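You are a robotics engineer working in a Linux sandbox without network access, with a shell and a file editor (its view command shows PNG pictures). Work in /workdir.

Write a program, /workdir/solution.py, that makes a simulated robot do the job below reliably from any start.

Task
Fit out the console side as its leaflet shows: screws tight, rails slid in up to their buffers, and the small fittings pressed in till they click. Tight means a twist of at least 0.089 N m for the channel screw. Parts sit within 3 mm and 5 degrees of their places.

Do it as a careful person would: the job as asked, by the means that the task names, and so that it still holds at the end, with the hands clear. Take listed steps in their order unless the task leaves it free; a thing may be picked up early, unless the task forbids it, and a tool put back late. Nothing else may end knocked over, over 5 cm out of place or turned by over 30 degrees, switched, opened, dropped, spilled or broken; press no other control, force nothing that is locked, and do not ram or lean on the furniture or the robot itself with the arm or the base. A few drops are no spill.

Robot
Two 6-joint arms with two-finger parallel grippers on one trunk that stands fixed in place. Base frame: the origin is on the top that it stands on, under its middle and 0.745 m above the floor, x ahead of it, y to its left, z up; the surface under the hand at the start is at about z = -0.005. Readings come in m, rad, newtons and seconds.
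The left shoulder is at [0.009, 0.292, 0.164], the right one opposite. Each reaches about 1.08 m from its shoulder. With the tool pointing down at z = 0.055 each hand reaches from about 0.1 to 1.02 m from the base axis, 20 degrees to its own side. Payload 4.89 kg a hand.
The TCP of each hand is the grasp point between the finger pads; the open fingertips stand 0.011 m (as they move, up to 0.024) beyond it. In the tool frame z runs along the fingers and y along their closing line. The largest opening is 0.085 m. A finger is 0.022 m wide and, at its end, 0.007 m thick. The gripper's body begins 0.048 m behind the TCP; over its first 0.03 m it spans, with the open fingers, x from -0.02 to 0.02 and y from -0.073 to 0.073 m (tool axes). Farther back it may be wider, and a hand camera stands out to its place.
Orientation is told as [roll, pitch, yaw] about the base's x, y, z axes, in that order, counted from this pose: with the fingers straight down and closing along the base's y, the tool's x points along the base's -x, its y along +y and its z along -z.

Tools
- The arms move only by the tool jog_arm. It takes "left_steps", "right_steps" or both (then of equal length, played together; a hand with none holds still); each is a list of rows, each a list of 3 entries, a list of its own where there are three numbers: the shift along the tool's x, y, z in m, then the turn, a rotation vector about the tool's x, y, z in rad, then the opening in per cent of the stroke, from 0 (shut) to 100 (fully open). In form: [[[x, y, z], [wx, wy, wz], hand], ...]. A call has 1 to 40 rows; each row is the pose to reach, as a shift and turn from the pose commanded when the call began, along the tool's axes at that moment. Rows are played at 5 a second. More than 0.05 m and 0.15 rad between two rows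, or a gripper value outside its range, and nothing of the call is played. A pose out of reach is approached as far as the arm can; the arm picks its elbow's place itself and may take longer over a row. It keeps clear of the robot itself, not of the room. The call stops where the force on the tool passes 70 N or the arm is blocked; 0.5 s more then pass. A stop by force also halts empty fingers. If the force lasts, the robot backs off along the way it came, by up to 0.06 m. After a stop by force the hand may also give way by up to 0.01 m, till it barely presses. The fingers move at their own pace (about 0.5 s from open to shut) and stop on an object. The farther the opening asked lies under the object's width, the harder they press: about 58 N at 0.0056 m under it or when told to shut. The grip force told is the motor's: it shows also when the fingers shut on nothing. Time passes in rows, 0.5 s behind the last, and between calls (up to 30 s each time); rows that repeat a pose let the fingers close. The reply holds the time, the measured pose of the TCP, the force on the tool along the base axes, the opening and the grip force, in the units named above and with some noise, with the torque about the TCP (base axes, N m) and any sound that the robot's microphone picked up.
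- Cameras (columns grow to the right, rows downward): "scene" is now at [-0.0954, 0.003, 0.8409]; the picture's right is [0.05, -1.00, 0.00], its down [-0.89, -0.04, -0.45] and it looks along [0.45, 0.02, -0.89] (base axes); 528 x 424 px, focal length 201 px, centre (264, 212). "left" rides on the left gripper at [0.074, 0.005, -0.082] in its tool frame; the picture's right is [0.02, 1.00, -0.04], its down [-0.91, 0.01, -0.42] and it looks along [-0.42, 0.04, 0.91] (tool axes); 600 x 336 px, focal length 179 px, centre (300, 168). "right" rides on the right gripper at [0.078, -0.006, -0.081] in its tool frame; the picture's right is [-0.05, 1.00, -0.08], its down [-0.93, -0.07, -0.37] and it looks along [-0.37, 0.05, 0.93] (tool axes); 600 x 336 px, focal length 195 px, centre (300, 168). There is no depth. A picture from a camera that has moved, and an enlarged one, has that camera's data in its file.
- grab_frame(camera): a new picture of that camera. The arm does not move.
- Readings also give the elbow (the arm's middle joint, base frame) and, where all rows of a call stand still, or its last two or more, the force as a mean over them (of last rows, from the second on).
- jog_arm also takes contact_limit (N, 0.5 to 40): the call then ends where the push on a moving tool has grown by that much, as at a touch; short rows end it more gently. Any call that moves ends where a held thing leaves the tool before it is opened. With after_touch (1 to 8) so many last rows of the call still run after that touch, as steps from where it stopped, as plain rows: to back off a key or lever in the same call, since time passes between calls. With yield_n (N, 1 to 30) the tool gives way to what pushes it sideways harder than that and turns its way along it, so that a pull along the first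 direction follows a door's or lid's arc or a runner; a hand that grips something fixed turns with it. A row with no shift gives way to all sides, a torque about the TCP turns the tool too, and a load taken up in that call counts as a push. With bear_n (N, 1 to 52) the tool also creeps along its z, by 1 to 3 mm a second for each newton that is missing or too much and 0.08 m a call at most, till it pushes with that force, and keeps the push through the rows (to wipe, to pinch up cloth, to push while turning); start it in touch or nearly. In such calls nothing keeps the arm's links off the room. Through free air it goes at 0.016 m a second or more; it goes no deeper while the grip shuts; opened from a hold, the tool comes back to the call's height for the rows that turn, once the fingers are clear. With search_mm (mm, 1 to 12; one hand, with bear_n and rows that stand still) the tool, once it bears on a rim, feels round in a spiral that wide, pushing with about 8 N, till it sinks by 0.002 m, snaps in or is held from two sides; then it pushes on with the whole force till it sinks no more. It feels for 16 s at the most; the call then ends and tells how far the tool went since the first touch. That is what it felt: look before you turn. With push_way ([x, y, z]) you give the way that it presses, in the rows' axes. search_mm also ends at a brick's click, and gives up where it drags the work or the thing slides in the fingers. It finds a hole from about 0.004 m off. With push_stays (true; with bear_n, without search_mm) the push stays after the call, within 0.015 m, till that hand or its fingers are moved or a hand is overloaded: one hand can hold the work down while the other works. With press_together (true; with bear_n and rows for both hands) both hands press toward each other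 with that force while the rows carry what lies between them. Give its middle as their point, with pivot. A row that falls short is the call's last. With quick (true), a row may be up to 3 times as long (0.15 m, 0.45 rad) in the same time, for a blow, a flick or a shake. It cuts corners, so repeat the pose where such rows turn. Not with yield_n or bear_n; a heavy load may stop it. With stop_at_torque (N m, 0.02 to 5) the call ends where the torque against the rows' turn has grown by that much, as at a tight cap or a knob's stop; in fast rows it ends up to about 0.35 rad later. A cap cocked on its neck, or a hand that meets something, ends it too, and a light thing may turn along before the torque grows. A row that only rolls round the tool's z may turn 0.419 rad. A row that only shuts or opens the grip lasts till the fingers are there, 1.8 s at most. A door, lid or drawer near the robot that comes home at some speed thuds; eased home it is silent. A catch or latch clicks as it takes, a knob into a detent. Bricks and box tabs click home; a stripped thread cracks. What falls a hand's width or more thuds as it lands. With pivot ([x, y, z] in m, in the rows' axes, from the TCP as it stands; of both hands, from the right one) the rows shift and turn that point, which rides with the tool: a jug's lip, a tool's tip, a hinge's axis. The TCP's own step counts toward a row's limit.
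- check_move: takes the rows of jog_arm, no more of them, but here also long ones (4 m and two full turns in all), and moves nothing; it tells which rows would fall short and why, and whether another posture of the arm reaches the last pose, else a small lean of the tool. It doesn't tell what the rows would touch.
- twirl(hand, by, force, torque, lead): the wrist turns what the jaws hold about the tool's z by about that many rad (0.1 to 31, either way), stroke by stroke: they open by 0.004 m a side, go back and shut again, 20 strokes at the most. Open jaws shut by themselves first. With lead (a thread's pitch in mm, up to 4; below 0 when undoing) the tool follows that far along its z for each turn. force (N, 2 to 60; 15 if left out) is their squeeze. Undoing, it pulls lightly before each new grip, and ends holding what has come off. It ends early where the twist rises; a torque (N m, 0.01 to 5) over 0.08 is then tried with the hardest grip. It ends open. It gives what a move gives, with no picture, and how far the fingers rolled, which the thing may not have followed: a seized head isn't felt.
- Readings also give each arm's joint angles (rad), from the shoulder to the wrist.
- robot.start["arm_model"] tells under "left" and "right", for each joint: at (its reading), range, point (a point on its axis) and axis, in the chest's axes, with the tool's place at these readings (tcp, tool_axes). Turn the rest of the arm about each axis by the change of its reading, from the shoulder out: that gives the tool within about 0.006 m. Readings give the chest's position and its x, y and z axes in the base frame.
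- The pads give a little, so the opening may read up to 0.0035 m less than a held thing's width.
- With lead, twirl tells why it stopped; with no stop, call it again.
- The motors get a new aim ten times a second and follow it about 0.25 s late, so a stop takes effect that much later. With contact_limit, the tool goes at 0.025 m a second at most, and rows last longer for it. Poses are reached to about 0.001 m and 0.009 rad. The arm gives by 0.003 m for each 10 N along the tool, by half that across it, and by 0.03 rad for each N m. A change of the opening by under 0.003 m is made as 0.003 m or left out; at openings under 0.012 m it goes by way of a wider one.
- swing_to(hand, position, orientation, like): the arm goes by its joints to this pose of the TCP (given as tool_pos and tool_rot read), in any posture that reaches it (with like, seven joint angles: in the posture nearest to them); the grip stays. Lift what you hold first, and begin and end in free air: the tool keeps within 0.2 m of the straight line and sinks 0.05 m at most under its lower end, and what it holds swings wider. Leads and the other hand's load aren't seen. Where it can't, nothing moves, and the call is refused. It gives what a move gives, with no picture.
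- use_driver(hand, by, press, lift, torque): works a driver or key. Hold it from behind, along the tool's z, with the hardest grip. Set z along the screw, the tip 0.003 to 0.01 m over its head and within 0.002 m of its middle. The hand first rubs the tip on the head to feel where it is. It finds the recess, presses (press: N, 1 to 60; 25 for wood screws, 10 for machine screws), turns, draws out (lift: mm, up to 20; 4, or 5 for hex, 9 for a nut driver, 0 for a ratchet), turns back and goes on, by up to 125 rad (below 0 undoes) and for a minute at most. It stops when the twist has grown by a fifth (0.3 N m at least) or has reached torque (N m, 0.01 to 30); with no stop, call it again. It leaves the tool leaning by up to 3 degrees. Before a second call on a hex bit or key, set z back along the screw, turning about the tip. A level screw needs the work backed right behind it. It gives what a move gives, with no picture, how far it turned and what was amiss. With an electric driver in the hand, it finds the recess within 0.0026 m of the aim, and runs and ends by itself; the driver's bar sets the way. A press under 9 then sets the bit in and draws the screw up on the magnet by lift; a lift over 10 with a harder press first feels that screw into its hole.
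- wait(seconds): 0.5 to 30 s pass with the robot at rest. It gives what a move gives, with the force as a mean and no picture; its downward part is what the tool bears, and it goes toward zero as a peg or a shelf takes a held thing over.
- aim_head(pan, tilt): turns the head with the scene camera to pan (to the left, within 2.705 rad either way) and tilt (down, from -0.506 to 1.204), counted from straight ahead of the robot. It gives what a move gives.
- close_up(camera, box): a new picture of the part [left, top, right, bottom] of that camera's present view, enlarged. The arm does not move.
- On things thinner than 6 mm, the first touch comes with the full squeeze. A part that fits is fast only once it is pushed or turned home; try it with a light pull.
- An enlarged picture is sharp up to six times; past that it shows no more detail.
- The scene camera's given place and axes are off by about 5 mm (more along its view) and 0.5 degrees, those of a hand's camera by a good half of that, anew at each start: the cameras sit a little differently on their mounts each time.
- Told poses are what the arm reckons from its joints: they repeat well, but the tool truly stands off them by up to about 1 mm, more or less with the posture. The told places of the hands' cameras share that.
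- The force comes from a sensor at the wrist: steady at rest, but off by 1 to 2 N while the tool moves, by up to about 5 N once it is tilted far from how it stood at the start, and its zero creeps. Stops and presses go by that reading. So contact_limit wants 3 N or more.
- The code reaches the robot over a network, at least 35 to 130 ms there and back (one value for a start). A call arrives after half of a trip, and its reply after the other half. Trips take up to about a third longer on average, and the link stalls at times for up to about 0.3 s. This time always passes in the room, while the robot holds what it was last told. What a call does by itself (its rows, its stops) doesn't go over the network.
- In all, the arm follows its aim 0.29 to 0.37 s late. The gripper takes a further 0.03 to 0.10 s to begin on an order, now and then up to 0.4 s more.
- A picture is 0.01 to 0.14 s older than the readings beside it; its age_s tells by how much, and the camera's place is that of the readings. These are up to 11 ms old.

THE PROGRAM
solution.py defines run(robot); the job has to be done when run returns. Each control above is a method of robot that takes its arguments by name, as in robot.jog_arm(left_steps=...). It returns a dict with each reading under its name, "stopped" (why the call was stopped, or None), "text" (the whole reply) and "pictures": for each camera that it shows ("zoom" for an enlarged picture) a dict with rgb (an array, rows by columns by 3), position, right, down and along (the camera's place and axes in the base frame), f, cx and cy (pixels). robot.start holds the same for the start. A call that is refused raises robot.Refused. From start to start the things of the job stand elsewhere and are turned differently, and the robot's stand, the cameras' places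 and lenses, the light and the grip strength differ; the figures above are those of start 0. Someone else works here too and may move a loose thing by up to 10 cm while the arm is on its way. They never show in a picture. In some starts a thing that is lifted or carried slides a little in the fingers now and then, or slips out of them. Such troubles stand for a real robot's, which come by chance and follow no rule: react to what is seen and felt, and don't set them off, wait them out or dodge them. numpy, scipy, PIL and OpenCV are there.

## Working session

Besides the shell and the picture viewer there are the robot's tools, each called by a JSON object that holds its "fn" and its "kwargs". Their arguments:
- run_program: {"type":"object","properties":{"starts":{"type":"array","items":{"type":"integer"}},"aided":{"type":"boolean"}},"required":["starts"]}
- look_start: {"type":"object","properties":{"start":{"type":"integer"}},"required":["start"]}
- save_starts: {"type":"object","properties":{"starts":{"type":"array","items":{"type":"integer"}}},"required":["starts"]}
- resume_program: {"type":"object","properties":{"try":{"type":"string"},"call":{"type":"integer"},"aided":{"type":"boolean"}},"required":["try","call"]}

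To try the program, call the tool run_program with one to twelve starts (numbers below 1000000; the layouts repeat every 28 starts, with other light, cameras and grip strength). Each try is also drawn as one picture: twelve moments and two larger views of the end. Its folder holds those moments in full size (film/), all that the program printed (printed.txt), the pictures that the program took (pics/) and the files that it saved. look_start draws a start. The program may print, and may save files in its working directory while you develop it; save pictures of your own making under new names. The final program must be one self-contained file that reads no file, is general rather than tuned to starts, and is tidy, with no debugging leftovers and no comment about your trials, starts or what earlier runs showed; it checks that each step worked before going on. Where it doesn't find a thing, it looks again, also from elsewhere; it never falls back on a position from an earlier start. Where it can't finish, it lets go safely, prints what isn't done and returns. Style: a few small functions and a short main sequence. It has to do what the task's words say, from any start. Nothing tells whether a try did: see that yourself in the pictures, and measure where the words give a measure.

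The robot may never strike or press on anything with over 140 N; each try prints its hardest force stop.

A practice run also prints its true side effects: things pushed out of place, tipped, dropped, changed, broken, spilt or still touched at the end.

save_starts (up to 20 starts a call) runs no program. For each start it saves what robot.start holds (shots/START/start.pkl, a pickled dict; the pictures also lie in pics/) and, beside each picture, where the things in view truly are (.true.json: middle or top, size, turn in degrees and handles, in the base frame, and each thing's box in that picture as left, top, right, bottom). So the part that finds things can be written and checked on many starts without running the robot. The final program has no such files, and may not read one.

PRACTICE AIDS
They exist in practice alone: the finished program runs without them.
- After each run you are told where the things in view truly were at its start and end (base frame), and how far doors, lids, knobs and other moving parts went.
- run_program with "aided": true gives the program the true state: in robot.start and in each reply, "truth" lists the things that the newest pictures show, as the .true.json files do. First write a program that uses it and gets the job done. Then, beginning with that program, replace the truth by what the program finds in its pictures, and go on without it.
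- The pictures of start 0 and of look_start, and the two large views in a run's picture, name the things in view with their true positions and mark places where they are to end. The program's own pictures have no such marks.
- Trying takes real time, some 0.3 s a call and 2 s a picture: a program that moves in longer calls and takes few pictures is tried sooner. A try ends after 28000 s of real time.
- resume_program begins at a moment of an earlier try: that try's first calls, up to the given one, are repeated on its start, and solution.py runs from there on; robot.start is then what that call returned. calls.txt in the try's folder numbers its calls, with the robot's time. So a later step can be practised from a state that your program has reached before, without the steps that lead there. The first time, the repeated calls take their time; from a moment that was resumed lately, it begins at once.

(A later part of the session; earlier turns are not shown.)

```bash
cd /workdir && cat src/h_fetch.py src/h_fit.py
```

```text
# ---------------------------------------------------------------- fetching things

FREE_SPOTS = ((-55, -92), (55, -92), (-55, 92), (55, 92), (128, 0))  # on the panel


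def hold_at(x, tips, width, lean=0.0, side=0.0):
    """The tool's pose in a thing's frame, with the fingertips at x and at the level `tips`."""
    return (shift(x, 0, tips + 6 * abs(np.sin(np.radians(lean)))) @ turn(y=lean) @ turn(z=side)
            @ shift(z=tip_reach(width)) @ DOWN)


def way_in(kind, seat):
    """The first and the last pose of a thing as the fingers put it in."""
    if kind is RAIL:
        return [seat @ shift(x, 0, 0.5) for x in (-240, -120)]
    return [shift(z=z) @ seat for z in (30, 0 if kind.long else 0.4 * kind.entry - 1)]


@dataclasses.dataclass(eq=False)
class Grasp:
    cost: float
    thing: Thing
    pose: np.ndarray  # the thing's, turned as suits the hold
    hold: np.ndarray  # the tool's pose in the thing's frame
    width: float
    opening: float
    square: bool = True  # the pads lie flat on the thing, so that it keeps its posture

    def way(self):
        """The tool's poses before, at and after the grip."""
        tool = self.pose @ self.hold
        return tool @ shift(z=-60), tool, tool @ shift(z=-60) if self.opening == STROKE else shift(z=70) @ tool


def usual_grasps(thing):
    """Grasps from above. The last ones are for a thing close to the robot's foot: with the pads' corners, and from wide open."""
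    kind = thing.kind
    for (choice, x), rise, lean, side in itertools.product(
            enumerate(kind.spots), (0, 3), kind.leans, (0,) if 180 in kind.turns else (0, 180)):
        camera_low = max(0, (lean if side else -lean) - 20)
        cost = abs(lean) + 3 * camera_low + 6 * choice + 8 * rise
        ways = [(cost, hold_at(x, kind.tips + rise, kind.width, lean, side), kind.width + 10)]
        if abs(lean) > 20 and not (rise or camera_low):
            corner = hold_at(x + 5 * np.sign(lean), kind.tips - 1, kind.width, lean, side)
            ways += [(cost + 500, corner, kind.width + 10), (cost + 1000, corner, STROKE)]
        for (cost, hold, opening), spin in itertools.product(ways, kind.turns):
            yield Grasp(cost, thing, thing.pose @ turn(z=spin), hold, kind.width, opening)


def odd_grasps(room, thing):
    """Grasps of a thing that lies anyhow or in a tight spot: along any level axis, from low down, near the pads' corners."""
    kind = thing.kind
    for pose in [thing.pose] + [thing.pose @ kind.end_for_end] * (kind is DOWEL):
        for (choice, axis), side in itertools.product(enumerate([*pose[:3, :3].T, *room.panel[:3, :2].T]), (1, -1)):
            if abs(axis[2]) > 0.4:
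                continue
            axis, nub = side * axis, apply(pose, (0, 0, kind.tips + 4))
            span = (apply(pose, kind.corners) - nub) @ axis
            frame = (shift(*nub + axis * (span.max() + span.min()) / 2) @ turn(z=np.degrees(np.arctan2(-axis[0], axis[1])))
                     @ turn(x=np.degrees(np.arcsin(axis[2]))))
            width, square = np.ptp(span), choice < 3 or kind.turns == ROUND and abs(axis @ pose[:3, 2]) < 0.07
            for lean, aside, deep in itertools.product((0, 15, -15, 30, -30, 45, -45, 60, 70), range(-8, 9, 4), (6, 4, 2.5)):
                tool = frame @ turn(y=lean) @ shift(aside, 0, tip_reach(width) - deep) @ DOWN
                cost = 200 + max(lean, -2 * lean) / 2 + 3 * abs(aside) - 8 * deep + 60 * (choice == 2) + 150 * (not square)
                yield Grasp(cost, thing, pose, inv(pose) @ tool, width, width + 8, square)


def grasps(room, hand, things):
    """The grasps of the things that leave room for the hand, the handiest first."""
    options = []
    for rank, thing in enumerate(sorted(things, key=lambda thing: gap(thing.pose, hand.aim)[0])):
        odd = not thing.kind.long and (thing.stray or thing.kind in (CATCH, CLIP))
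        for grasp in [*(usual_grasps(thing) if thing.pose[2, 2] > 0.8 else ()), *(odd_grasps(room, thing) if odd else ())]:
            yaw = heading(turn(z=40 + 40 * hand.side) @ grasp.pose @ grasp.hold @ DOWN)
            grasp.cost += abs(yaw) / 12 + 3 * rank
            options.append(grasp)
    for grasp in sorted(options, key=lambda grasp: grasp.cost):
        way = grasp.way()
        if all(room.spare(hand, tool, opening, grasp.thing) >= 0
               for tool, opening in [(way[1], grasp.width)] + [(tool, grasp.opening) for tool in way]):
            yield grasp


def first_plan(room, hand, things, places):
    """The handiest grasp by which the arm can take one of the things to one of the places, and that place."""
    kind, refused = things[0].kind, set()
    over, steep = shift(*room.panel[:3, 3] + (0, 0, kind.tips + 130)), 0.25 if kind is DRIVER else 0.66
    for grasp in grasps(room, hand, things):
        ways = [[pose @ grasp.hold for pose in way_in(kind, place)] for place in places]
        spares = [min(3, *(room.spare(hand, tool, grasp.width + 6, grasp.thing) for tool in way))
                  if way[0][2, 2] < -steep and (grasp.square or place[2, 2] < 0.9) else -1 for place, way in zip(places, ways)]
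        turns = [gap(place, grasp.pose)[1] + 0.1 * abs(heading(turn(z=70 * hand.side) @ way[0] @ DOWN))
                 for place, way in zip(places, ways)]
        best = np.argmin([np.inf if spare < 0 else angle - 40 * spare for spare, angle in zip(spares, turns)])
        taking, putting = grasp.way(), ways[best]
        postures = np.round([taking[0][:3, :3], putting[0][:3, :3]], 1).tobytes()
        if spares[best] < 0 or grasp.thing.stray and postures in refused:
            continue
        hub_out, hub_in = (over @ shift(*-tool[:3, 3]) @ tool for tool in (taking[0], putting[0]))
        if abs(hand.width - grasp.opening) > 3:
            hand.grip(grasp.opening)
        if hand.reaches(shift(z=70) @ hand.aim, hub_out, *taking, hub_out, hub_in, *putting):
            return grasp, places[best]
        refused.add(postures)
    return None


def lying_at(kind, place, pitch):
    """The poses of a thing that rests on a place with its top pitched toward the place's x."""
    spins = {CATCH: (90, 270), CLIP: (90, 270), BUFFER: (0, 90, 180, 270)}.get(kind, kind.turns)
    poses = [turn(y=pitch) @ turn(z=spin) @ shift(*-kind.middle) for spin in spins]
    return [place @ shift(z=-apply(pose, kind.corners)[:, 2].min()) @ pose for pose in poses]


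def plan_detour(room, hand, thing, seats):
    """A plan to put a stray thing in its socket, or else on the panel so that it can be taken on from there."""
    kind, rest = thing.kind, 78 if thing.kind is SCREW else 90
    sockets = [shift(z=kind.sunk / 3) @ room.socket @ turn(z=a) for a in {0, 180, *kind.turns}]
    plan = first_plan(room, hand, [thing], sockets)
    if plan or not any(grasps(room, hand, [thing])):
        return plan
    for yaw, (x, y) in itertools.product((-135, 180, -90, 135, -45, 90, 0), FREE_SPOTS):
        place = room.panel @ shift(x, y) @ turn(z=yaw)
        if first_plan(room, hand, [Thing(kind, lying_at(kind, place, rest)[0], stray=True)], seats + sockets):
            for pitch in (rest, 120, 60, 150, 180):
                plan = plan or first_plan(room, hand, [thing], lying_at(kind, place, pitch))
        if plan:
            return plan
    return None


def plan_grasp(room, hand, kind, seat):
    """Chooses a loose thing, a stray one first, with a grasp and a goal for it, and opens the fingers."""
    strays, seats = [thing for thing in room.loose(kind) if thing.stray], [seat @ turn(z=a) for a in kind.turns]
    plan = first_plan(room, hand, strays or room.loose(kind), seats)
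    if not plan and strays and not kind.long:
        plan = plan_detour(room, hand, strays[0], seats)
    if plan:
        plan[0].thing.pose, hand.opening = plan[0].pose, plan[0].opening
    return plan or (None, None)


def take(room, hand, grasp):
    """Closes in on a thing, watching that it stays, and grips it. Tells whether the hand has it."""
    thing, hold, kind = grasp.thing, grasp.hold, grasp.thing.kind
    over = kind.bounds[1][2] - kind.tips
    room.travel(hand, thing.pose @ hold @ shift(z=-over - 45), level=kind.tips + 70)
    for back, tolerance in ((over + 5, 5.0), (0, 2.0)):
        before = thing.pose
        if not spot(room, hand, thing) and not thing.stray:
            room.dismiss(thing)
            return False
        distance, angle = gap(before @ shift(*hold[:3, 3] * kind.long), thing.pose @ shift(*hold[:3, 3] * kind.long))
        if distance > tolerance or angle > (4 if thing.stray else 2) * tolerance:
            thing.jumps += 1
            if thing.jumps > 2:
                room.dismiss(thing)
            return False
        if back:
            hand.move(thing.pose @ hold @ shift(z=-back), rows=3)
    if hand.jog(thing.pose @ hold, contact_limit=10, step=4) and gap(thing.pose @ hold, hand.pose)[0] > 2.5:
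        if thing.stray:
            room.dismiss(thing)
        return False
    hand.grip(grasp.width + 4)
    hand.grip(0)
    room.dismiss(thing)
    if abs(hand.width + 0.3 - grasp.width) > 2 if grasp.square else hand.width < 3:
        hand.grip(max(hand.width + 8, grasp.opening))
        return False
    held = inv(hold)
    held[[0, 2], 3] = apply(inv(hand.pose), thing.pose[:3, 3])[[0, 2]]
    hand.load = Load(kind, held, hand.width, thing.pose)
    if not thing.stray:
        room.socket = thing.pose
    return True


def draw_out(hand):
    """Lifts the load out of its holder: straight up, or else giving way toward the wrist as little as may be."""
    entry, back = hand.load.kind.entry, -hand.aim[:2, 2] / max(norm(hand.aim[:2, 2]), 0.1)
    for give in (0, 3, 4, 5, 6, 8, 10):
        way = [shift(*share * give * back, z) @ hand.aim for share, z in ((0.7, 0.4 * entry), (1, entry), (4, entry + 10))]
        if hand.reaches(*in_steps([hand.aim] + way, 5)):
            return hand.move(*way, step=5)
    raise Trouble(f"the {hand.load.kind.name} cannot be lifted")


def release(hand):
    hand.grip(hand.width + 7)
    hand.load = None


def set_down(room, hand, place):
    """Lets go of the load in its socket or on a resting place, and looks how it has come to lie."""
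    kind = hand.load.kind
    room.travel(hand, hand.with_load_at(shift(z=kind.entry + 12) @ place), step=25)
    hand.jog(hand.with_load_at(shift(z=-1) @ place), contact_limit=5, step=1.5)
    if place[2, 2] > 0.99 and not kind.long:
        hand.feel_for_hole(4)
    release(hand)
    hand.move(hand.aim @ shift(z=-15), shift(z=40) @ hand.aim @ shift(z=-15))
    room.lost = apply(place, kind.middle)
    pose, clear = locate(room, hand, kind, room.lost)
    if clear > PLAIN:
        note_stray(room, kind, pose)


def fetch(room, hand, kind, seat):
    """Takes a thing for the seat, first moving it if it cannot be held as it lies. Gives the pose that it is to get."""
    for _ in range(12):
        search(room, hand, kind)
        grasp, goal = plan_grasp(room, hand, kind, seat)
        if not grasp:
            for thing in {*room.loose(kind), *room.loose(DOWEL)}:
                room.dismiss(thing)
            room.dismissed.clear()
            break
        if not take(room, hand, grasp):
            hand.move(hand.aim @ shift(z=-30))
            continue
        room.lost = hand.pose[:3, 3]
        draw_out(hand)
        if gap(goal, seat)[0] < 1:
            return goal
        set_down(room, hand, goal)
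    raise Trouble(f"the {kind.name} cannot be gripped")


def check_load(hand):
    """Looks how the thing sits in the fingers, where it may have slid."""
    kind, guess = hand.load.kind, hand.load_pose
    if abs(hand.width - hand.load.width) > 2:
        raise Trouble(f"the {kind.name} has slipped")
    view = hand.look(apply(guess, kind.corners), 15)
    grip = guess @ shift(*apply(inv(hand.load.pose), (0, 0, tip_reach(hand.width) - 4)))
    spreads = (((0, 0.6, 0.5, 0, 3, 0.6), (10, 0.6, 4, 0, 4, 0.6), (0, -8, 8, -16, 16)) if kind.long
               else ((0, 0.3, 0.4, 0, 0, 0), (0, 0.3, 5, 0, 0, 0)))
    pose, clear = refit(kind, [view], guess, grip, *spreads)
    slide, ray = (pose - guess)[:3, 3], (grip - view.pose)[:3, 3]
    if clear > PLAIN and (kind.long or clear > 0.8 and norm(np.cross(slide, ray)) > 1.3 * norm(ray)):
        hand.load.pose = inv(hand.pose) @ pose


# ---------------------------------------------------------------- fitting the parts

def bring(room, hand, pose):
    """Carries the load to a pose in free air, checking just above it how it sits in the fingers."""
    room.travel(hand, shift(z=25 if hand.load.kind.long else 10) @ hand.with_load_at(pose), step=25)
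    check_load(hand)
    if hand.jog(hand.with_load_at(pose), contact_limit=10, step=4):
        raise Trouble(f"the {hand.load.kind.name} meets something on its way")


def height_over(hand, seat, x=0.0):
    return apply(inv(seat) @ hand.load_pose, (x, 0, 0))[2]


def inspect(room, hand, kind, seat):
    """Backs off from a part just put in, and gives its pose."""
    hand.move(hand.aim @ shift(z=-15), shift(z=30) @ hand.aim @ shift(z=-15), rows=3)
    spread = (12, 4, 0, 0, 0, 2) if kind is RAIL else (4, 4, 5, 0, 2, 3) if kind.long else (0, 0.6, 10, 0, 0, 0)
    for yaws in (None, (-45, 0, -90), (45, -135, 90)):
        if yaws:
            room.face(hand, seat[:3, 3], 200, (30, 20, 40), yaws)
        view = room.look(hand, apply(seat, kind.corners), 15)
        frame = seat if kind.long else shift(*seat[:3, 3]) @ turn(z=heading(hand.pose))
        pose, clear = refit(kind, [view], seat, frame, np.multiply(spread, 0.15), spread)
        if clear > PLAIN:
            return pose
    raise Trouble(f"the {kind.name} is not in its place")


def lay_channel(room, hand, seat):
    """Sets the front peg in its hole, then swings the rear one into its own."""
    peg = shift(PEG_X[1] - SEATS[CHANNEL][0][0, 3])
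    bring(room, hand, seat @ peg @ shift(z=CHANNEL.entry + 2) @ turn(y=1) @ inv(peg))
    hand.jog(shift(z=-CHANNEL.entry - 2) @ hand.aim, contact_limit=5, step=1.5)
    if height_over(hand, seat, peg[0, 3]) > CHANNEL.entry - 2:
        hand.feel_for_hole(4)
    for yaw in (0, 1, -1, 0):
        hand.jog(hand.with_load_at(seat @ peg @ turn(0, -0.3, yaw) @ inv(peg)))
    release(hand)
    miss = abs(apply(inv(seat) @ inspect(room, hand, CHANNEL, seat), CHANNEL.corners) - CHANNEL.corners).max(0)
    if np.any(miss > (2.5, 2, 3)):
        raise Trouble("the channel's pegs are not in their holes")


def start_in_hole(room, hand, seat):
    """Lowers the load till it has entered its seat, feeling for the hole if need be."""
    kind = hand.load.kind

    def entered(depth):
        return hand.clicked or height_over(hand, seat) < kind.entry - depth

    for reach in (3, 5, 7):
        bring(room, hand, seat @ shift(z=kind.entry + 4))
        hand.clicked = False
        hand.jog(hand.with_load_at(seat @ shift(z=-3)), contact_limit=5, step=1.5)
        if kind is CATCH:  # a free search would drag the rail along
            for radius in (1.2, 1 + reach / 3):
                if not entered(1.7):
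                    hand.rub(8, radius)
            found = entered(1.7)
        else:
            found = entered(5) or hand.feel_for_hole(reach) or entered(3)
        astray = (hand.load_pose - seat)[:2, 3]
        if found and norm(astray) > 3:
            hand.bear(4, shift(*-0.8 * astray) @ hand.aim, step=1.5, rows=2)
        if found:
            return
        hand.lift(kind.entry + 5, step=5)
    raise Trouble(f"the {kind.name} does not go into its hole")


def set_screw(room, hand, seat):
    start_in_hole(room, hand, seat)
    release(hand)
    if gap(inspect(room, hand, SCREW, seat), seat)[0] > 3.5:
        raise Trouble("the screw does not stand in its hole")


def fingertips_at(room, hand, path):
    """Poses of the shut hand, as upright as may be, with its tips at the points of the path."""
    for lean, toward, yaw in itertools.product((0, 12, 24, 36), (0, 90, 180), (0, 180)):
        slant = turn(z=toward) @ turn(y=lean) @ turn(z=yaw - toward) @ shift(z=tip_reach(0)) @ DOWN
        tools = [pose @ shift(z=lean / 5) @ slant for pose in path]
        if all(room.spare(hand, tool, 0) > 0 for tool in tools) and hand.reaches(shift(z=40) @ tools[0], *tools):
            return tools
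    raise Trouble("the fingertips do not get there")


def press_home(room, hand, kind, seat):
    """Presses on a fitting with the fingertips, rubbing round a little if it sticks."""
    top = seat @ (shift(4, 0, 9) if kind is CATCH else shift(z=kind.bounds[1][2]))
    above, home = fingertips_at(room, hand, [top @ shift(z=kind.entry + 4), top])
    hand.opening = 0
    hand.move(shift(z=25) @ above, rows=4)
    hand.move(above)
    if hand.jog(shift(z=-2) @ home, contact_limit=6, step=2):
        hand.press(10, 20, 30, 40, 52)
        for radius in (1.2, 2.0):
            if not hand.clicked:
                hand.rub(50, radius)


def press_in(room, hand, seat):
    """Starts a fitting in its seat and presses it in till it clicks."""
    kind = hand.load.kind
    start_in_hole(room, hand, seat)
    hand.press(10, 20)
    release(hand)
    hand.move(hand.aim @ shift(z=-10), shift(z=25) @ hand.aim @ shift(z=-10))
    if not hand.clicked:
        press_home(room, hand, kind, seat)
        hand.lift(25)
    if not hand.clicked:
        raise Trouble(f"the {kind.name} does not click in")


def push_rail(room, hand, seat, behind):
    """Pushes a rail that is at most so far behind its seat up to the buffer."""
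    tail = seat @ shift(RAIL.bounds[0][0] - 11, 0, 2)
    for force in (10, 20, 35):
        hand.grip(0)
        first, last = fingertips_at(room, hand, [tail @ shift(-behind - 15), tail @ shift(-2)])
        room.travel(hand, shift(z=35) @ first, level=60)
        hand.move(first, step=10)
        hand.jog(seat @ shift(12) @ inv(seat) @ last, contact_limit=force, step=5)
        hand.move(seat @ shift(-12) @ inv(seat) @ hand.aim)
        behind = -apply(inv(seat), inspect(room, hand, RAIL, seat)[:3, 3])[0]
        if behind < 1.5:
            return
    raise Trouble("the rail does not reach its buffer")


def slide_rail(room, hand, seat):
    """Threads a rail into its channel's open end, and pushes it on by its tail."""
    mouth, inside = way_in(RAIL, seat)
    for y, z in ((0, 0), (-1.5, 0), (1.5, 0), (0, -1), (0, 1.5)):
        start = mouth @ shift(0, y, z)
        bring(room, hand, start)
        if not hand.jog(hand.with_load_at(start @ shift(25)), hand.with_load_at(inside), contact_limit=10, step=5):
            break
        hand.move(hand.with_load_at(start), step=10)
    else:
        raise Trouble("the rail jams in the channel")
    release(hand)
    hand.lift(35)
    push_rail(room, hand, seat, gap(seat, inside)[0])


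def reseat_rails(room, hand):
    """Looks whether the rails still meet their buffers, and pushes on one that does not."""
    for seat in hand.panel @ SEATS[RAIL]:
        room.face(hand, apply(seat, (-40, 0, 0)), 200)
        view = room.look(hand, apply(seat, RAIL.corners))
        pose, clear = refit(RAIL, [view], seat, seat, (2, 1, 0, 0, 0, 0), (20, 2, 0, 0, 0, 0))
        behind = -apply(inv(seat), pose[:3, 3])[0] if clear > PLAIN else 20
        if behind > 1:
            push_rail(room, hand, seat, behind)


def clear_hand(room, hand):
    """Takes what the hand still holds back to where it lay. Fingers that have lost their load open low over the panel."""
    hand.settle()
    hand.aim = hand.pose
    if room.lost is not None:
        room.lost = at_height(hand.pose, room.panel[2, 3])[:3, 3]
    if hand.load and hand.width > 3:
        set_down(room, hand, hand.load.home)
    elif hand.load:
        hand.load = None
        room.travel(hand, shift(*apply(room.panel, (120, 0, 70))) @ turn(z=-45 * hand.side) @ DOWN, level=100)
        hand.grip(STROKE)
    else:
        hand.move(hand.aim @ shift(z=-30))


METHODS = {CHANNEL: lay_channel, SCREW: set_screw, RAIL: slide_rail}


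def fit_part(room, hand, kind, seat):
    """Fetches a part and fits it in the seat, with fresh attempts where something goes wrong."""
    for attempts_left in reversed(range(6)):
        try:
            goal = fetch(room, hand, kind, seat)
            METHODS.get(kind, press_in)(room, hand, goal)
            room.things.append(Thing(kind, goal, fitted=True))
            room.lost = None
            return
        except Trouble:
            clear_hand(room, hand)
            if not attempts_left:
                raise
```

```bash
cd /workdir && cat src/i_driver.py src/j_main.py; cat dev/t6.py dev/log.py; cat dev/lg.sh; cat build.sh
```

```text
# ---------------------------------------------------------------- the driver

def show_bit(room, hand, watcher, pose):
    """Holds the driver at a pose, where the other hand's camera sees how it sits in the fingers: its body, then its bit."""
    room.travel(hand, hand.with_load_at(pose), level=DRIVER.tips + 70, step=25)
    for kind, *spreads in ((DRIVER, (0, 0, 1, 0, 0.3, 0), (3, 0, 8, 0, 4, 0), (0, -8, 8)),
                           (BIT, (0, 0, 0, 0, 0.7, 0), (0, 0, 0, 0, 1.5, 0), (-2, 2))):
        view = room.look(watcher, apply(hand.load_pose, kind.corners), 12)
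        view.screens += finger_solids(hand.pose, hand.width)
        seen, clear = refit(kind, [view], hand.load_pose, hand.pose, *spreads)
        if clear > PLAIN:
            hand.load.pose = inv(hand.pose) @ seen


def drive_screw(room, hand, watcher, seat):
    """Runs a screw down till the driver's clutch clicks with the head on the channel's floor."""
    axis, head = shift(*seat[:3, 3]) @ turn(z=-15), SCREW.bounds[1][2]
    for _ in range(3):
        show_bit(room, hand, watcher, axis @ shift(z=40))
        hand.move(hand.with_load_at(axis @ shift(z=30)), hand.with_load_at(axis @ shift(z=head + 4)), step=5)
        hand.reply = hand.robot.use_driver(hand=hand.name, by=100, press=20, lift=4)
        hand.aim, tight = hand.pose, "twist" in str(hand.reply["stopped"])
        depth = height_over(hand, axis)
        hand.jog(hand.aim @ turn(z=-1), rows=2)  # eases the twist, which wedges the bit in the recess
        hand.lift(8, step=1.5)
        hand.lift(17, step=6)
        if tight and 1.5 < depth < 6.5:
            return
    raise Trouble("a screw does not get tight")


def return_driver(room, hand, watcher, home):
    """Stands the driver in its hole again, after a look whether the stand has moved."""
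    stand, = room.loose(STAND)
    for reach in (5, 7, 9):
        show_bit(room, hand, watcher, shift(*hand.panel[:3, 3] + (0, 0, 60)) @ turn(z=-15))
        room.travel(hand, hand.with_load_at(home @ shift(z=DRIVER.entry + 25)) @ shift(-50), level=DRIVER.tips + 70, step=25)
        view = room.look(hand, apply(stand.pose, box((-70, 60), 80, (64,))))
        view.screens.append(DRIVER.planes[0] @ inv(hand.load_pose))
        pose, clear = refit(STAND, [view], stand.pose, stand.pose, (3, 3, 0, 0, 0, 2), (40, 40, 0, 0, 0, 15))
        if clear > PLAIN:
            stand.pose, home = pose, shift(*(pose - home)[:2, 3]) @ home
        room.travel(hand, hand.with_load_at(home @ shift(z=DRIVER.entry + 25)), level=DRIVER.tips + 70, step=25)
        hand.jog(hand.with_load_at(home), contact_limit=6, step=5)
        if height_over(hand, home) > DRIVER.entry - 2:
            hand.feel_for_hole(reach)
        if height_over(hand, home) < DRIVER.entry - 2:
            break
        hand.lift(25, step=6)
    else:
        raise Trouble("the driver does not go back into its stand")
    if height_over(hand, home) > 4:
        hand.jog(shift(z=2 - height_over(hand, home)) @ hand.aim, step=3, yield_n=2)
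    release(hand)
    hand.lift(70)
    room.things.append(Thing(DRIVER, home, margin=5))


def tighten_screws(room, hand, watcher):
    watcher.opening = STROKE
    room.face(watcher, apply(room.panel, (SCREW_X[0], 0, 40)), 280, (60, 50, 40), (-110, -130, -90, -70))
    hand.move(OFF_PARK)
    fetch(room, hand, DRIVER, hand.panel @ shift(z=20))
    home, room.lost = hand.load.home, None
    try:
        for seat in SEATS[SCREW]:
            drive_screw(room, hand, watcher, hand.panel @ seat)
    finally:
        return_driver(room, hand, watcher, home)
        hand.move(OFF_PARK, PARK)


# ---------------------------------------------------------------- the job

PARK, OFF_PARK = shift(360, -170, 660) @ DOWN, shift(490, -250, 540) @ DOWN  # of the right hand
LEFT_PARK = shift(400, 350, 560) @ DOWN


def survey_bench(room, robot, rough, white):
    """Notes the tall things from the head camera, which has the panel at the pose `rough`."""
    wide = View(robot.grab_frame(camera="scene")["pictures"]["scene"])

    def look(x):
        area = wide.box_round(apply(rough, box(x, (50, 330), (-PANEL_TOP, 200))), 4)
        correction = inv(wide.told) @ room.panel @ inv(rough) @ wide.told
        return View(robot.close_up(camera="scene", box=area)["pictures"]["zoom"], correction, white)

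    view = look((-430, 220))
    feet = [room.panel @ shift(x, y, -PANEL_TOP) for x in (-200, -100, 0) for y in (160, 230)]
    leaflet = clearest(fit(LEAFLET, [view], foot @ turn(x=-28), foot, (60, 40, 0, 0, 0, 8)) for foot in feet)
    view = look((120, 520))
    driver = clearest(find(DRIVER, [view], room.panel, Room.FIXTURES["bench"], shift(z=6), 4))
    if min(leaflet[1], driver[1]) < FAINT:
        raise Trouble("the leaflet or the driver is not to be seen")
    stand = clearest(fit(STAND, [view], driver[0] @ turn(z=a), driver[0], (4, 4, 0, 0, 0, 20)) for a in ROUND[::2])
    room.things += [Thing(kind, pose, margin=8) for kind, (pose, _) in ((LEAFLET, leaflet), (STAND, stand), (DRIVER, stand))]


def get_bearings(robot, left, right):
    """Finds the panel, sets both hands' cameras true on it, and notes what lies about."""
    rough, white = find_panel(robot)
    left.white = right.white = white
    left.move(at_height(left.aim, 360), at_height(LEFT_PARK, 400), LEFT_PARK)
    right.move(at_height(OFF_PARK, 330), shift(*rough[:2, 3] + (80, 0), 330) @ DOWN)
    calibrate(right, rough)
    right.move(at_height(right.aim, 330), OFF_PARK, PARK)
    room = Room(right.panel)
    survey_bench(room, robot, rough, white)
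    left.move(shift(380, 150, 330) @ DOWN)
    calibrate(left, right.panel)
    room.panel = left.panel
    survey(room, left, Room.FIXTURES["tray"], OVER_TRAY[0], [BUFFER, CATCH, CLIP, SCREW])
    survey(room, left, RACK, OVER_RACK[0], [RAIL, CHANNEL])
    return room


def follow_panel(room, hand, other, view):
    """Notes for both hands how the panel has shifted in its jig."""
    spots = view.on_level(dark_spots(view), room.panel[2, 3])
    holes, seen = np.nonzero(norm(apply(room.panel, HOLES)[:, None] - spots, axis=2) < 5)
    if len(holes) >= 4:
        drift = inv(room.panel) @ lay_flat(HOLES[holes], spots[seen])
        for thing in room.things:
            if thing.fitted:
                thing.pose = room.panel @ drift @ inv(room.panel) @ thing.pose
        room.panel = hand.panel = hand.panel @ drift
        other.panel = other.panel @ drift


def take_stock(room, hand, other):
    """Takes the pictures that will tell what has changed if a thing gets lost, and follows the panel."""
    room.lookouts, hand.opening = [], STROKE
    for x, y in ((190, 50), (185, -80), (0, -20)):
        if room.face(hand, apply(room.panel, (x, y, 0)), 260):
            room.lookouts.append((hand.aim, hand.glance()))
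    follow_panel(room, hand, other, hand.look(apply(room.panel, HOLES), 8))


def fit_all(room, hand, kind):
    for seat in hand.panel @ SEATS[kind]:
        fit_part(room, hand, kind, seat)
    for thing in room.loose(kind):
        room.dismiss(thing)


def run(robot):
    left, right = Hand(robot, "left"), Hand(robot, "right")
    to_do = list(SEATS)
    try:
        room = get_bearings(robot, left, right)
        take_stock(room, left, right)
        while to_do:
            fit_all(room, left, to_do[0])
            take_stock(room, left, right)
            if to_do[0] is SCREW:
                tighten_screws(room, right, left)
            if to_do[0] in (CATCH, DOWEL):
                reseat_rails(room, left)
            to_do.pop(0)
        print("The console side is fitted out.")
    except (Trouble, robot.Refused) as trouble:
        print(f"Stopped: {trouble}. Not done: the fitting of each " + ", ".join(kind.name for kind in to_do) + ".")
    left.opening = STROKE
    left.jog(shift(z=100) @ left.aim)
# every first part of a kind is dropped once on its way
_tr=Room.travel; _drop={}
def travel(room,hand,goal,level=75.,step=35.):
    if hand.load and _drop.get(hand.load.kind,0)>0 and _S.pop('armed',0):
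        _drop[hand.load.kind]-=1; rng=_S['rng']; path=in_steps([hand.aim]+room.way(hand,goal,level),25); k=rng.integers(1,len(path)-1)
        rows=[hand.row(p) for p in path[:k+3]]
        for r in rows[k:]: r[2]=100*(hand.load.width+12)/85
        hand.reply=hand.robot.jog_arm(**{hand.name+'_steps':rows}); hand.aim=hand.pose; hand.lift(25); hand.grip(0); log('DROP',hand.load.kind.name,_p(path[k])); _S['notes']=99
        raise Trouble('dropped')
    return _tr(room,hand,goal,level,step)
Room.travel=travel
def trial(robot):
    L,R=Hand(robot,'left'),Hand(robot,'right'); room=get_bearings(robot,L,R); take_stock(room,L,R)
    _S['rng']=np.random.default_rng(int(room.panel[0,3]*100)); _drop.update(DROPS)
    for kind in KINDS:
        for seat in (L.panel@SEATS[kind])[:DROPS.get(kind,9) if kind not in (CHANNEL,RAIL,BUFFER) else 9]:
            n=robot.n; _S['armed']=1; was=_drop.get(kind,0)
            try: fit_part(room,L,kind,seat); r='ok'
            except Trouble as t: r='FAIL '+str(t)[:30]; room.lost=None; L.load=None; room.things=[t for t in room.things if not t.stray]
            if was or r!='ok': print(kind.name,n,robot.n-n,r,end='; ')
            if robot.n>1300: return
        take_stock(room,L,R)
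# ---- logging wrappers (development only)
import sys as _sys, traceback as _tb
TN={CHANNEL:('runner channel',3.75),RAIL:('runner rail',13),SCREW:('channel screw',8),BUFFER:('runner buffer',10.5),CATCH:('release catch',5),CLIP:('panel clip',5),DOWEL:('fluted dowel',15),DRIVER:('electric cross screwdriver',153),BIT:('electric cross screwdriver',153)}
_L=[]; _D=[]; _S={}
import time as _time; _t0=_time.time()
def log(*a): _L.append('#%d '%_S['r'].n+' '.join(str(x) for x in a))
def note(*a): log('!!',*a); print('#%d'%_S['r'].n,*a)
def _r(v,n=1): return '['+' '.join('%.*f'%(n,x) for x in v)+']'
def _truth(kind,P):
    T=[(shift(*1000*np.array(t['centre']))@turn(z=t['yaw']-90*(kind is CLIP)),t['tilt']) for t in _S['r'].now if kind in TN and t['name']==TN[kind][0]]
    if not T: return ''
    Q,t=min(T,key=lambda t:gap(t[0],P)[0]); e=to_six(inv(P@shift(z=TN[kind][1]))@Q)
    return 'true'+_r(e[[0,1,2,5]] if kind.turns!=ROUND else e[:3])+'t%d'%t
_refit=refit
def refit(kind,views,guess,frame,*spread):
    P,q=_refit(kind,views,guess,frame,*spread); who=_sys._getframe(1).f_code.co_name.replace('<genexpr>','spot')
    log(' ',who,kind.name,'%.2f'%q,_r(to_six(inv(guess)@P)),_truth(kind,P))
    _D.append(dict(tag=who,n=_S['r'].n,kind=kind.name,v=[dict(pack(v),rgb=cv2.imencode('.png',np.clip(v.rgb,0,255).astype(np.uint8))[1],screens=v.screens) for v in views],guess=guess,frame=frame,spread=spread,P=P,q=q,T=_S['r'].now,L=_S['left'].pose,R=_S['right'].pose))
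    return P,q
_find=find
def find(kind,views,panel,grounds,rest,count):
    F=_find(kind,views,panel,grounds,rest,count); log(' find',kind.name,*['%.2f'%q+_r(apply(inv(panel),P[:3,3])[:2],0) for P,q in sorted(F,key=lambda r:-r[1])[:9] if q>.3])
    _D.append(dict(tag='find',n=_S['r'].n,kind=kind.name,v=[dict(pack(view),rgb=cv2.imencode('.png',np.clip(view.rgb,0,255).astype(np.uint8))[1],screens=view.screens) for view in views],PN=panel,grounds=grounds,rest=rest,count=count,F=F,T=_S['r'].now))
    return F
_hi=Hand.__init__
def _hinit(s,robot,name): _hi(s,robot,name); _S[name]=s
Hand.__init__=_hinit
def _ljog(s,*poses,**kw):
    r=_jog(s,*poses,**kw); x=extra(s.reply).replace('the force on the tool changed by as much as was asked; the commanded pose now lies on the row\'s line, as far along as the tool got','touch')
    o={k:v for k,v in kw.items() if k in('bear_n','search_mm','contact_limit')}
    if x or o: log('   jog',s.name[0],_r(apply(inv(s.panel if s.panel is not None else np.eye(4)),(s.load_pose if s.load else s.pose)[:3,3])),'F',_r(s.read('contact_force'),0),'w%.1f'%s.width,*['%s=%s'%(k[:4],v) for k,v in o.items()],x[:260])
    if r and 'as much as' not in r and 'search_mm' not in kw or 'leant' in x or 'thud' in x: note('STOP',x[:120])
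    return r
Hand.jog=_ljog
_ti=Trouble.__init__
def _tinit(s,*a): _ti(s,*a); note('TROUBLE',str(a[0])[:100])
Trouble.__init__=_tinit
def _wrap(name,f):
    g=globals()[name]
    def w(*a,**k):
        r=g(*a,**k); f(r,*a,**k); return r
    globals()[name]=w
def _p(P):
    P=inv(_S['left'].panel)@P; return _r([*P[:3,3],np.degrees(np.arccos(np.clip(P[2,2],-1,1))),np.degrees(np.arctan2(P[1,2],P[0,2])) if abs(P[2,2])<.999 else heading(P)],0)
_wrap('plan_grasp',lambda r,room,hand,kind,*a:note('no plan',kind.name) if not r[0] else log('PLAN',kind.name,'at',_p(r[0].pose),'tool',_p(r[0].pose@r[0].hold@DOWN),'c%.0f w%.0f'%(r[0].cost,r[0].width),'goal',_p(r[1]),'tool',_p(r[1]@r[0].hold@DOWN)))
def _ap(r,room,kind,views,point):
    log('LOCATE',kind.name,'%.2f'%r[1],*([] if r[0] is None else [_p(r[0]),_truth(kind,r[0])])); keep('any',*views,what=kind.name,point=point,P=r[0],q=r[1]); _snap(room)
_wrap('any_pose',_ap)
_wrap('shows_hole',lambda r,*a:log('hole',r))
_wrap('changes',lambda r,room,*a:log('CHANGES',*[_r(apply(inv(room.panel),p),0) for p in r[:4]]))
_wrap('take',lambda r,room,hand,g:r or note('not taken',g.thing.kind.name,'w%.1f'%hand.width,g.thing in room.things))
_wrap('calibrate',lambda r,hand,panel:(log('cal',hand.name,_r(six(hand.panel)),_r(to_six(inv(panel)@hand.panel)),hand.white),_D.append(dict(tag='cal',hand=hand.name,PN=hand.panel,c=hand.correction,m=hand.mount,white=hand.white))))
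_wrap('survey_bench',lambda r,room,*a:log('bench',*[t.kind.name+_r(six(t.pose)[[0,1,5]],0) for t in room.things]))
_wrap('height_over',lambda r,*a:log('   height %.1f'%r))
_run=run
def run(robot):
    robot=_S['r']=Spy(robot); ud=robot._r.use_driver
    def use_driver(**k):
        robot.n+=1; r=ud(**k); log('   driver',extra(r)[:300],r['right_ft_torque']); return r
    robot.use_driver=use_driver
    try: (globals().get('trial') or _run)(robot)
    except Exception: note(_tb.format_exc()[-500:])
    finally:
        open('log.txt','w').write('\n'.join(_L)+'\n'); _pk.dump(_D,open('D.pkl','wb')); print('calls',robot.n,'cpu %.0f real %.0f'%(_time.process_time(),_time.time()-_t0))
def _snap(room):
    _S['room']=room
    _D.append(dict(tag='snap',n=_S['r'].n,kind='',things=[(t.kind.name,t.pose.round(4).tolist(),t.fitted,t.margin) for t in room.things],load={h:_S[h].load and (_S[h].load.kind.name,_S[h].load.pose.round(5).tolist()) for h in('left','right')}))
_fp=fit_part
def fit_part(room,hand,kind,seat): _snap(room); log('PART',kind.name); return _fp(room,hand,kind,seat)
_ts=tighten_screws
def tighten_screws(room,*a): _snap(room); log('PART driver'); return _ts(room,*a)
def restore(robot):
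    K={k.name:k for k in list(SEATS)+[DRIVER,STAND,LEAFLET]}; H=[]
    for n in('left','right'):
        r=robot.wait(seconds=.5); r['pictures']=robot.grab_frame(camera=n)['pictures']; robot.start=r; h=Hand(robot,n); H.append(h)
        h.opening=min(85,h.width) if h.read('finger_force')<5 else 0
        h.panel,h.correction,h.mount,h.white=[np.array(x) for x in STATE[n]]
    room=Room(H[0].panel)
    def ortho(p): p=np.array(p); p[:3,:3]=Rotation.from_matrix(p[:3,:3]).as_matrix(); return p
    room.things=[Thing(K[k],ortho(p),f,m) for k,p,f,m in STATE['things']]
    return room,*H
def keep(tag,*vs,**k): _D.append(dict(tag=tag,n=_S['r'].n,kind='',v=[dict(pack(v),rgb=cv2.imencode('.png',np.clip(v.rgb,0,255).astype(np.uint8))[1],screens=v.screens) for v in vs],T=_S['r'].now,**k))
def _tp(): return [_r(to_six(inv(_S['left'].panel)@shift(*1000*np.array(t['centre'])))[:2]) for t in _S['r'].now if t['name']=='console side']
_wrap('follow_panel',lambda r,room,hand,*o:log('FOLLOW',_r(six(hand.panel)[[0,1,5]]),'true',*_tp()))
TN[STAND]=('tool block',29)
_note=note
def note(*a):
    _S['notes']=_S.get('notes',0)+1
    (_note if _S['notes']<8 else lambda *a:log('!!',*a))(*a)
#!/bin/bash
# lg.sh run from to [grep -v pattern]
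awk -v a=$2 -v b=$3 '{n=substr($1,2)+0} n>=a&&n<=b' /workdir/runs/$1/log.txt | grep -v -E "cont=10 $|${4:-zzzz}" | sed -e 's/stopped in row [0-9]* (left hand): //; s/-\?\b0\.0\b/0/g; s/the left tool went since the first touch/went/; s/; the commanded pose.*//; s/   */ /' | cut -c1-${W:-190}
#!/bin/bash
# build.sh [dev main]
cd /workdir; cat src/*.py > solution.py
if [ -n "$1" ]; then cat dev/common.py "$@" >> solution.py; fi
python3 -m py_compile solution.py
```

```bash
cd /workdir && for r in 049_start3 049_start6 049_start11; do echo == $r; grep -E "PLAN|DROP|LOCATE|CHANGES|!!|PART" runs/$r/log.txt | cut -c1-150 | awk 'NR<=70'; done 2>&1 | head -150
```

```text
== 049_start3
#79 PART channel
#82 PLAN channel at [-325 -27 -33 0 -1] tool [-295 -27 -9 0 -1] c7 w45 goal [-21 -45 0 0 0] tool [9 -45 24 0 0]
#94 !! STOP stopped in row 4 (left hand): the held thing left the tool; the commanded pose is now the measured one
#94 !! TROUBLE the left arm was stopped in row 4 (left hand): the held thing left the tool; the commanded pose is n
#107 CHANGES [22 151 -38] [404 168 -38]
#116 LOCATE channel 1.07 [25 27 -15 2 179] true[349.0 58.3 -9.6 -178.6]t0
#116 !! no plan channel
#116 !! TROUBLE the channel cannot be gripped
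#127 CHANGES [34 194 -38] [503 188 -38]
#133 LOCATE channel 0.97 [25 77 -14 5 105] true[345.6 115.9 -19.7 -177.0]t0
#133 !! no plan channel
#133 !! TROUBLE the channel cannot be gripped
#144 CHANGES [10 159 -38] [425 276 -38]
#153 LOCATE channel 1.10 [25 97 -12 3 83] true[-349.3 -124.9 -29.5 1.0]t0
#153 !! no plan channel
#153 !! TROUBLE the channel cannot be gripped
#164 CHANGES [-228 -12 -38] [422 298 -38] [-186 267 -38]
#173 LOCATE channel 1.29 [-324 -27 -33 0 1] true[-0.0 -0.3 0.5 0.1]t0
#176 PLAN channel at [-324 -27 -33 0 1] tool [-311 -27 -8 10 -1] c11 w45 goal [-21 -45 0 0 0] tool [-7 -45 25 10 0]
#198 PART channel
#216 PLAN channel at [-334 -117 -33 0 -8] tool [-314 -120 -8 30 -8] c31 w45 goal [-21 45 0 0 0] tool [-0 45 25 30 0]
#239 !! TROUBLE the channel's pegs are not in their holes
#250 CHANGES [-25 45 -38] [434 298 -38]
#259 LOCATE channel 2.54 [25 97 -11 3 89] true[-44.8 -52.7 8.2 -0.1]t0
#259 !! no plan channel
#259 !! TROUBLE the channel cannot be gripped
#270 CHANGES [-28 45 -38] [433 226 -38]
#279 LOCATE channel 2.07 [-25 97 -12 3 101] true[4.6 -52.9 9.7 -0.4]t0
#279 !! no plan channel
#279 !! TROUBLE the channel cannot be gripped
#290 CHANGES [-16 46 -38] [407 298 -38]
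#299 LOCATE channel 2.85 [-25 96 -12 3 0] true[5.0 -52.4 10.0 -0.3]t0
#299 !! no plan channel
#299 !! TROUBLE the channel cannot be gripped
#311 CHANGES [-19 46 -38] [438 298 -38]
#320 LOCATE channel 2.03 [-127 -6 -13 2 90] true[-39.1 -107.2 11.0 -90.1]t0
#320 !! no plan channel
#320 !! TROUBLE the channel cannot be gripped
#331 CHANGES [-22 45 -38] [431 298 -38]
#340 LOCATE channel 1.51 [26 97 -13 0 -0] true[-45.6 -52.8 13.7 0.0]t0
#340 !! no plan channel
#340 !! TROUBLE the channel cannot be gripped
#352 PART screw
#354 PLAN screw at [239 -72 -32 0 -0] tool [239 -72 2 0 -0] c1 w9 goal [-91 -45 0 0 0] tool [-91 -45 34 0 0]
#368 DROP screw [-20 -51 75 180 180]
#368 !! TROUBLE dropped
#381 CHANGES [7 -52 18] [-36 30 -3] [26 60 11] [8 56 25]
#390 LOCATE screw 0.71 [5 -56 29 163 55] true[1.3 1.6 10.2]t0
#399 LOCATE screw 0.23 [-33 20 -9 55 91] true[-64.6 -27.3 -57.1]t0
#408 LOCATE screw 0.28 [19 60 7 102 -1] true[-16.9 -111.5 -19.6]t0
#417 LOCATE screw 0.22 [21 57 14 103 174] true[21.1 108.3 -5.1]t0
#426 LOCATE screw 0.32 [-73 -46 -3 81 -89] true[-8.0 80.0 1.1]t0
#446 PLAN screw at [5 -56 29 163 55] tool [13 -43 32 45 55] c207 w9 goal [-55 99 12 120 -90] tool [-55 90 25 2 -90]
#470 LOCATE screw 1.77 [-57 79 1 77 102] true[-0.7 0.1 -0.3]t78
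#487 PLAN screw at [-57 79 2 77 102] tool [-59 92 25 0 -78] c175 w9 goal [55 100 2 78 -90] tool [55 86 25 1 90]
#511 LOCATE screw 1.66 [55 100 2 77 -89] true[-0.3 0.3 0.7]t78
#512 PLAN screw at [55 100 2 77 -89] tool [55 73 22 60 -89] c230 w9 goal [239 -72 -30 0 120] tool [232 -60 1 17 120]
#520 !! STOP the left forearm leant on something, up to 4 N
#522 !! STOP the left forearm leant on something, up to 9 N
#537 LOCATE screw 1.21 [239 -72 -33 4 17] true[0.2 -0.1 0.6]t0
#539 PLAN screw at [239 -72 -33 4 17] tool [241 -71 1 4 17] c0 w9 goal [-91 -45 0 0 0] tool [-91 -45 34 0 0]
#558 PART screw
#559 PLAN screw at [290 -72 -32 0 -0] tool [290 -72 2 0 -0] c1 w9 goal [24 -45 0 0 0] tool [24 -45 34 0 0]
#573 DROP screw [97 -52 75 180 180]
#573 !! TROUBLE dropped
#586 CHANGES [121 -54 4] [144 -62 -38] [76 -39 -38] [103 60 11]
#595 LOCATE screw 1.41 [120 -54 -0 0 -3] true[0.5 -0.8 0.4]t0
#597 PLAN screw at [120 -54 -0 0 10] tool [120 -54 34 0 10] c0 w9 goal [24 -45 0 0 0] tool [24 -45 34 0 0]
#626 PART buffer
#628 PLAN buffer at [219 -39 -26 0 -15] tool [219 -39 10 0 -15] c2 w26 goal [92 -45 2 0 -0] tool [92 -45 39 0 -0]
== 049_start6
#79 PART channel
#81 PLAN channel at [-317 -25 -33 0 -3] tool [-307 -26 -9 0 -3] c1 w45 goal [-21 -45 0 0 0] tool [-11 -45 24 0 0]
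#103 PART channel
#123 PLAN channel at [-326 -122 -33 0 -5] tool [-286 -125 -8 30 -5] c37 w45 goal [-21 45 0 0 0] tool [20 45 25 30 0]
#156 PART screw
#158 PLAN screw at [239 -73 -32 0 15] tool [239 -73 2 0 15] c0 w9 goal [-91 -45 0 0 0] tool [-91 -45 34 0 0]
#172 DROP screw [-67 -47 75 180 -179]
#172 !! TROUBLE dropped
#185 CHANGES [-55 -38 4] [-56 69 -3] [-145 201 -31] [-18 33 -10]
#194 LOCATE screw 1.35 [-57 -46 4 78 91] true[-0.3 0.3 1.0]t78
#201 PLAN screw at [-57 -46 5 78 91] tool [-57 -31 30 15 -90] c220 w9 goal [-47 92 2 78 180] tool [-63 92 28 15 -1]
#207 !! not taken screw w16.6 False
#212 !! TROUBLE the left arm has no free way
#218 !! TROUBLE the left arm has no free way
#224 !! TROUBLE the left arm has no free way
#230 !! TROUBLE the left arm has no free way
#236 !! TROUBLE the left arm has no free way
#238 PART screw
#240 PLAN screw at [289 -73 -32 0 15] tool [289 -73 2 0 15] c0 w9 goal [24 -45 0 0 0] tool [24 -45 34 0 0]
#254 DROP screw [192 -63 75 180 -170]
#254 !! TROUBLE dropped
#267 CHANGES [227 -39 -24] [244 -70 -38] [-56 -36 4] [298 -70 -38]
#276 LOCATE screw 2.21 [228 -31 -25 77 -109] true[-1.7 0.0 -0.3]t78
#290 PLAN screw at [228 -31 -24 77 -109] tool [224 -39 -1 0 -0] c319 w17 goal [-47 92 2 78 180] tool [-57 94 25 1 -71]
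#314 LOCATE screw 1.58 [-43 98 2 79 -163] true[-0.9 -0.4 0.2]t78
#321 PLAN screw at [-43 98 2 79 -163] tool [-56 93 25 0 17] c168 w9 goal [63 92 2 78 180] tool [49 92 25 1 -0]
#345 LOCATE screw 1.75 [64 92 1 77 -180] true[-1.4 -0.9 0.5]t78
#346 PLAN screw at [64 92 2 77 -180] tool [35 92 20 70 -180] c241 w9 goal [24 -45 0 0 0] tool [34 -45 33 7 0]
#375 PART buffer
#377 PLAN buffer at [219 5 -26 0 3] tool [219 5 10 0 3] c1 w26 goal [92 -45 2 0 -0] tool [92 -45 39 0 -0]
#391 DROP buffer [134 -28 75 180 -178]
#391 !! TROUBLE dropped
#404 CHANGES [181 -15 -24] [47 -48 -38] [31 70 -10] [86 135 -3]
#413 LOCATE buffer 0.96 [180 -16 -42 1 -179] true[-0.0 -1.0 1.3 -0.1]t180
#416 !! no plan buffer
#416 !! TROUBLE the buffer cannot be gripped
#427 CHANGES [221 6 -24] [181 -15 -24] [104 166 -38] [161 87 -38]
#436 LOCATE buffer 0.00 [209 -24 -26 99 79] true[-9.9 29.5 -6.5 89.5]t180
#445 LOCATE buffer 0.96 [180 -15 -43 1 -179] true[-0.0 -0.9 1.7 -0.0]t180
#454 !! no plan buffer
#454 !! TROUBLE the buffer cannot be gripped
#465 CHANGES [221 8 -24] [181 -15 -24] [324 298 11] [106 171 -38]
#474 LOCATE buffer 0.00 [217 25 -32 89 -180] true[-1.5 39.3 26.6 1.3]t180
#483 LOCATE buffer 1.00 [180 -15 -42 1 -179] true[-0.1 -0.9 1.2 -0.1]t180
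#492 !! no plan buffer
#492 !! TROUBLE the buffer cannot be gripped
#503 CHANGES [221 8 -24] [181 -15 -24] [324 298 11] [18 82 -38]
#512 LOCATE buffer 0.00 [218 25 -26 87 -180] true[-1.9 39.4 27.9 9.8]t180
#521 LOCATE buffer 0.96 [180 -15 -42 1 -179] true[-0.1 -1.0 1.5 0.2]t180
#530 !! no plan buffer
#530 !! TROUBLE the buffer cannot be gripped
#541 CHANGES [221 8 -24] [181 -15 -24] [116 160 -24] [88 136 -3]
#550 LOCATE buffer 0.00 [203 -6 -32 122 97] true[17.9 17.1 -16.3 25.0]t180
#559 LOCATE buffer 0.98 [180 -16 -42 1 -179] true[-0.0 -1.0 1.4 0.0]t180
#568 !! no plan buffer
#568 !! TROUBLE the buffer cannot be gripped
#570 PART buffer
#578 PLAN buffer at [190 -19 -26 0 -1] tool [190 -19 10 0 -1] c1 w26 goal [92 45 2 0 -0] tool [92 45 39 0 -0]
#581 !! not taken buffer w36.5 True
#583 PLAN buffer at [172 -15 -26 0 1] tool [172 -15 10 0 1] c1 w26 goal [92 45 2 0 -0] tool [92 45 39 0 -0]
#588 !! not taken buffer w36.5 True
#590 PLAN buffer at [167 -14 -26 0 1] tool [167 -14 10 0 1] c1 w26 goal [92 45 2 0 -0] tool [92 45 39 0 -0]
#595 !! not taken buffer w36.5 False
#597 PLAN buffer at [247 -28 -26 0 -19] tool [247 -28 10 0 -19] c3 w26 goal [92 45 2 0 -0] tool [92 45 39 0 -0]
#636 PART clip
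#638 PLAN clip at [330 -24 -26 0 0] tool [330 -24 4 0 0] c1 w16 goal [131 -45 0 0 90] tool [131 -45 30 0 90]
#652 DROP clip [329 -24 57 180 -180]
#652 !! TROUBLE dropped
#665 CHANGES [343 -57 -38] [251 298 4] [142 291 -10] [311 299 -38]
#674 LOCATE clip 0.49 [341 -47 -28 90 -84] true[-10.5 -9.3 0.0 75.3]t90
== 049_start11
#79 PART channel
#99 PLAN channel at [-337 -31 -33 0 6] tool [-300 -27 -8 20 6] c26 w45 goal [-21 -45 0 0 0] tool [16 -45 25 20 0]
#121 PART channel
#140 PLAN channel at [-323 -123 -33 0 -6] tool [-228 -134 -8 30 -6] c55 w45 goal [-21 45 0 0 0] tool [75 45 25 30 0]
#173 PART screw
#175 PLAN screw at [240 -72 -32 0 15] tool [240 -72 2 0 15] c0 w9 goal [-91 -45 0 0 -0] tool [-91 -45 34 0 -0]
#189 DROP screw [240 -72 55 180 -165]
```

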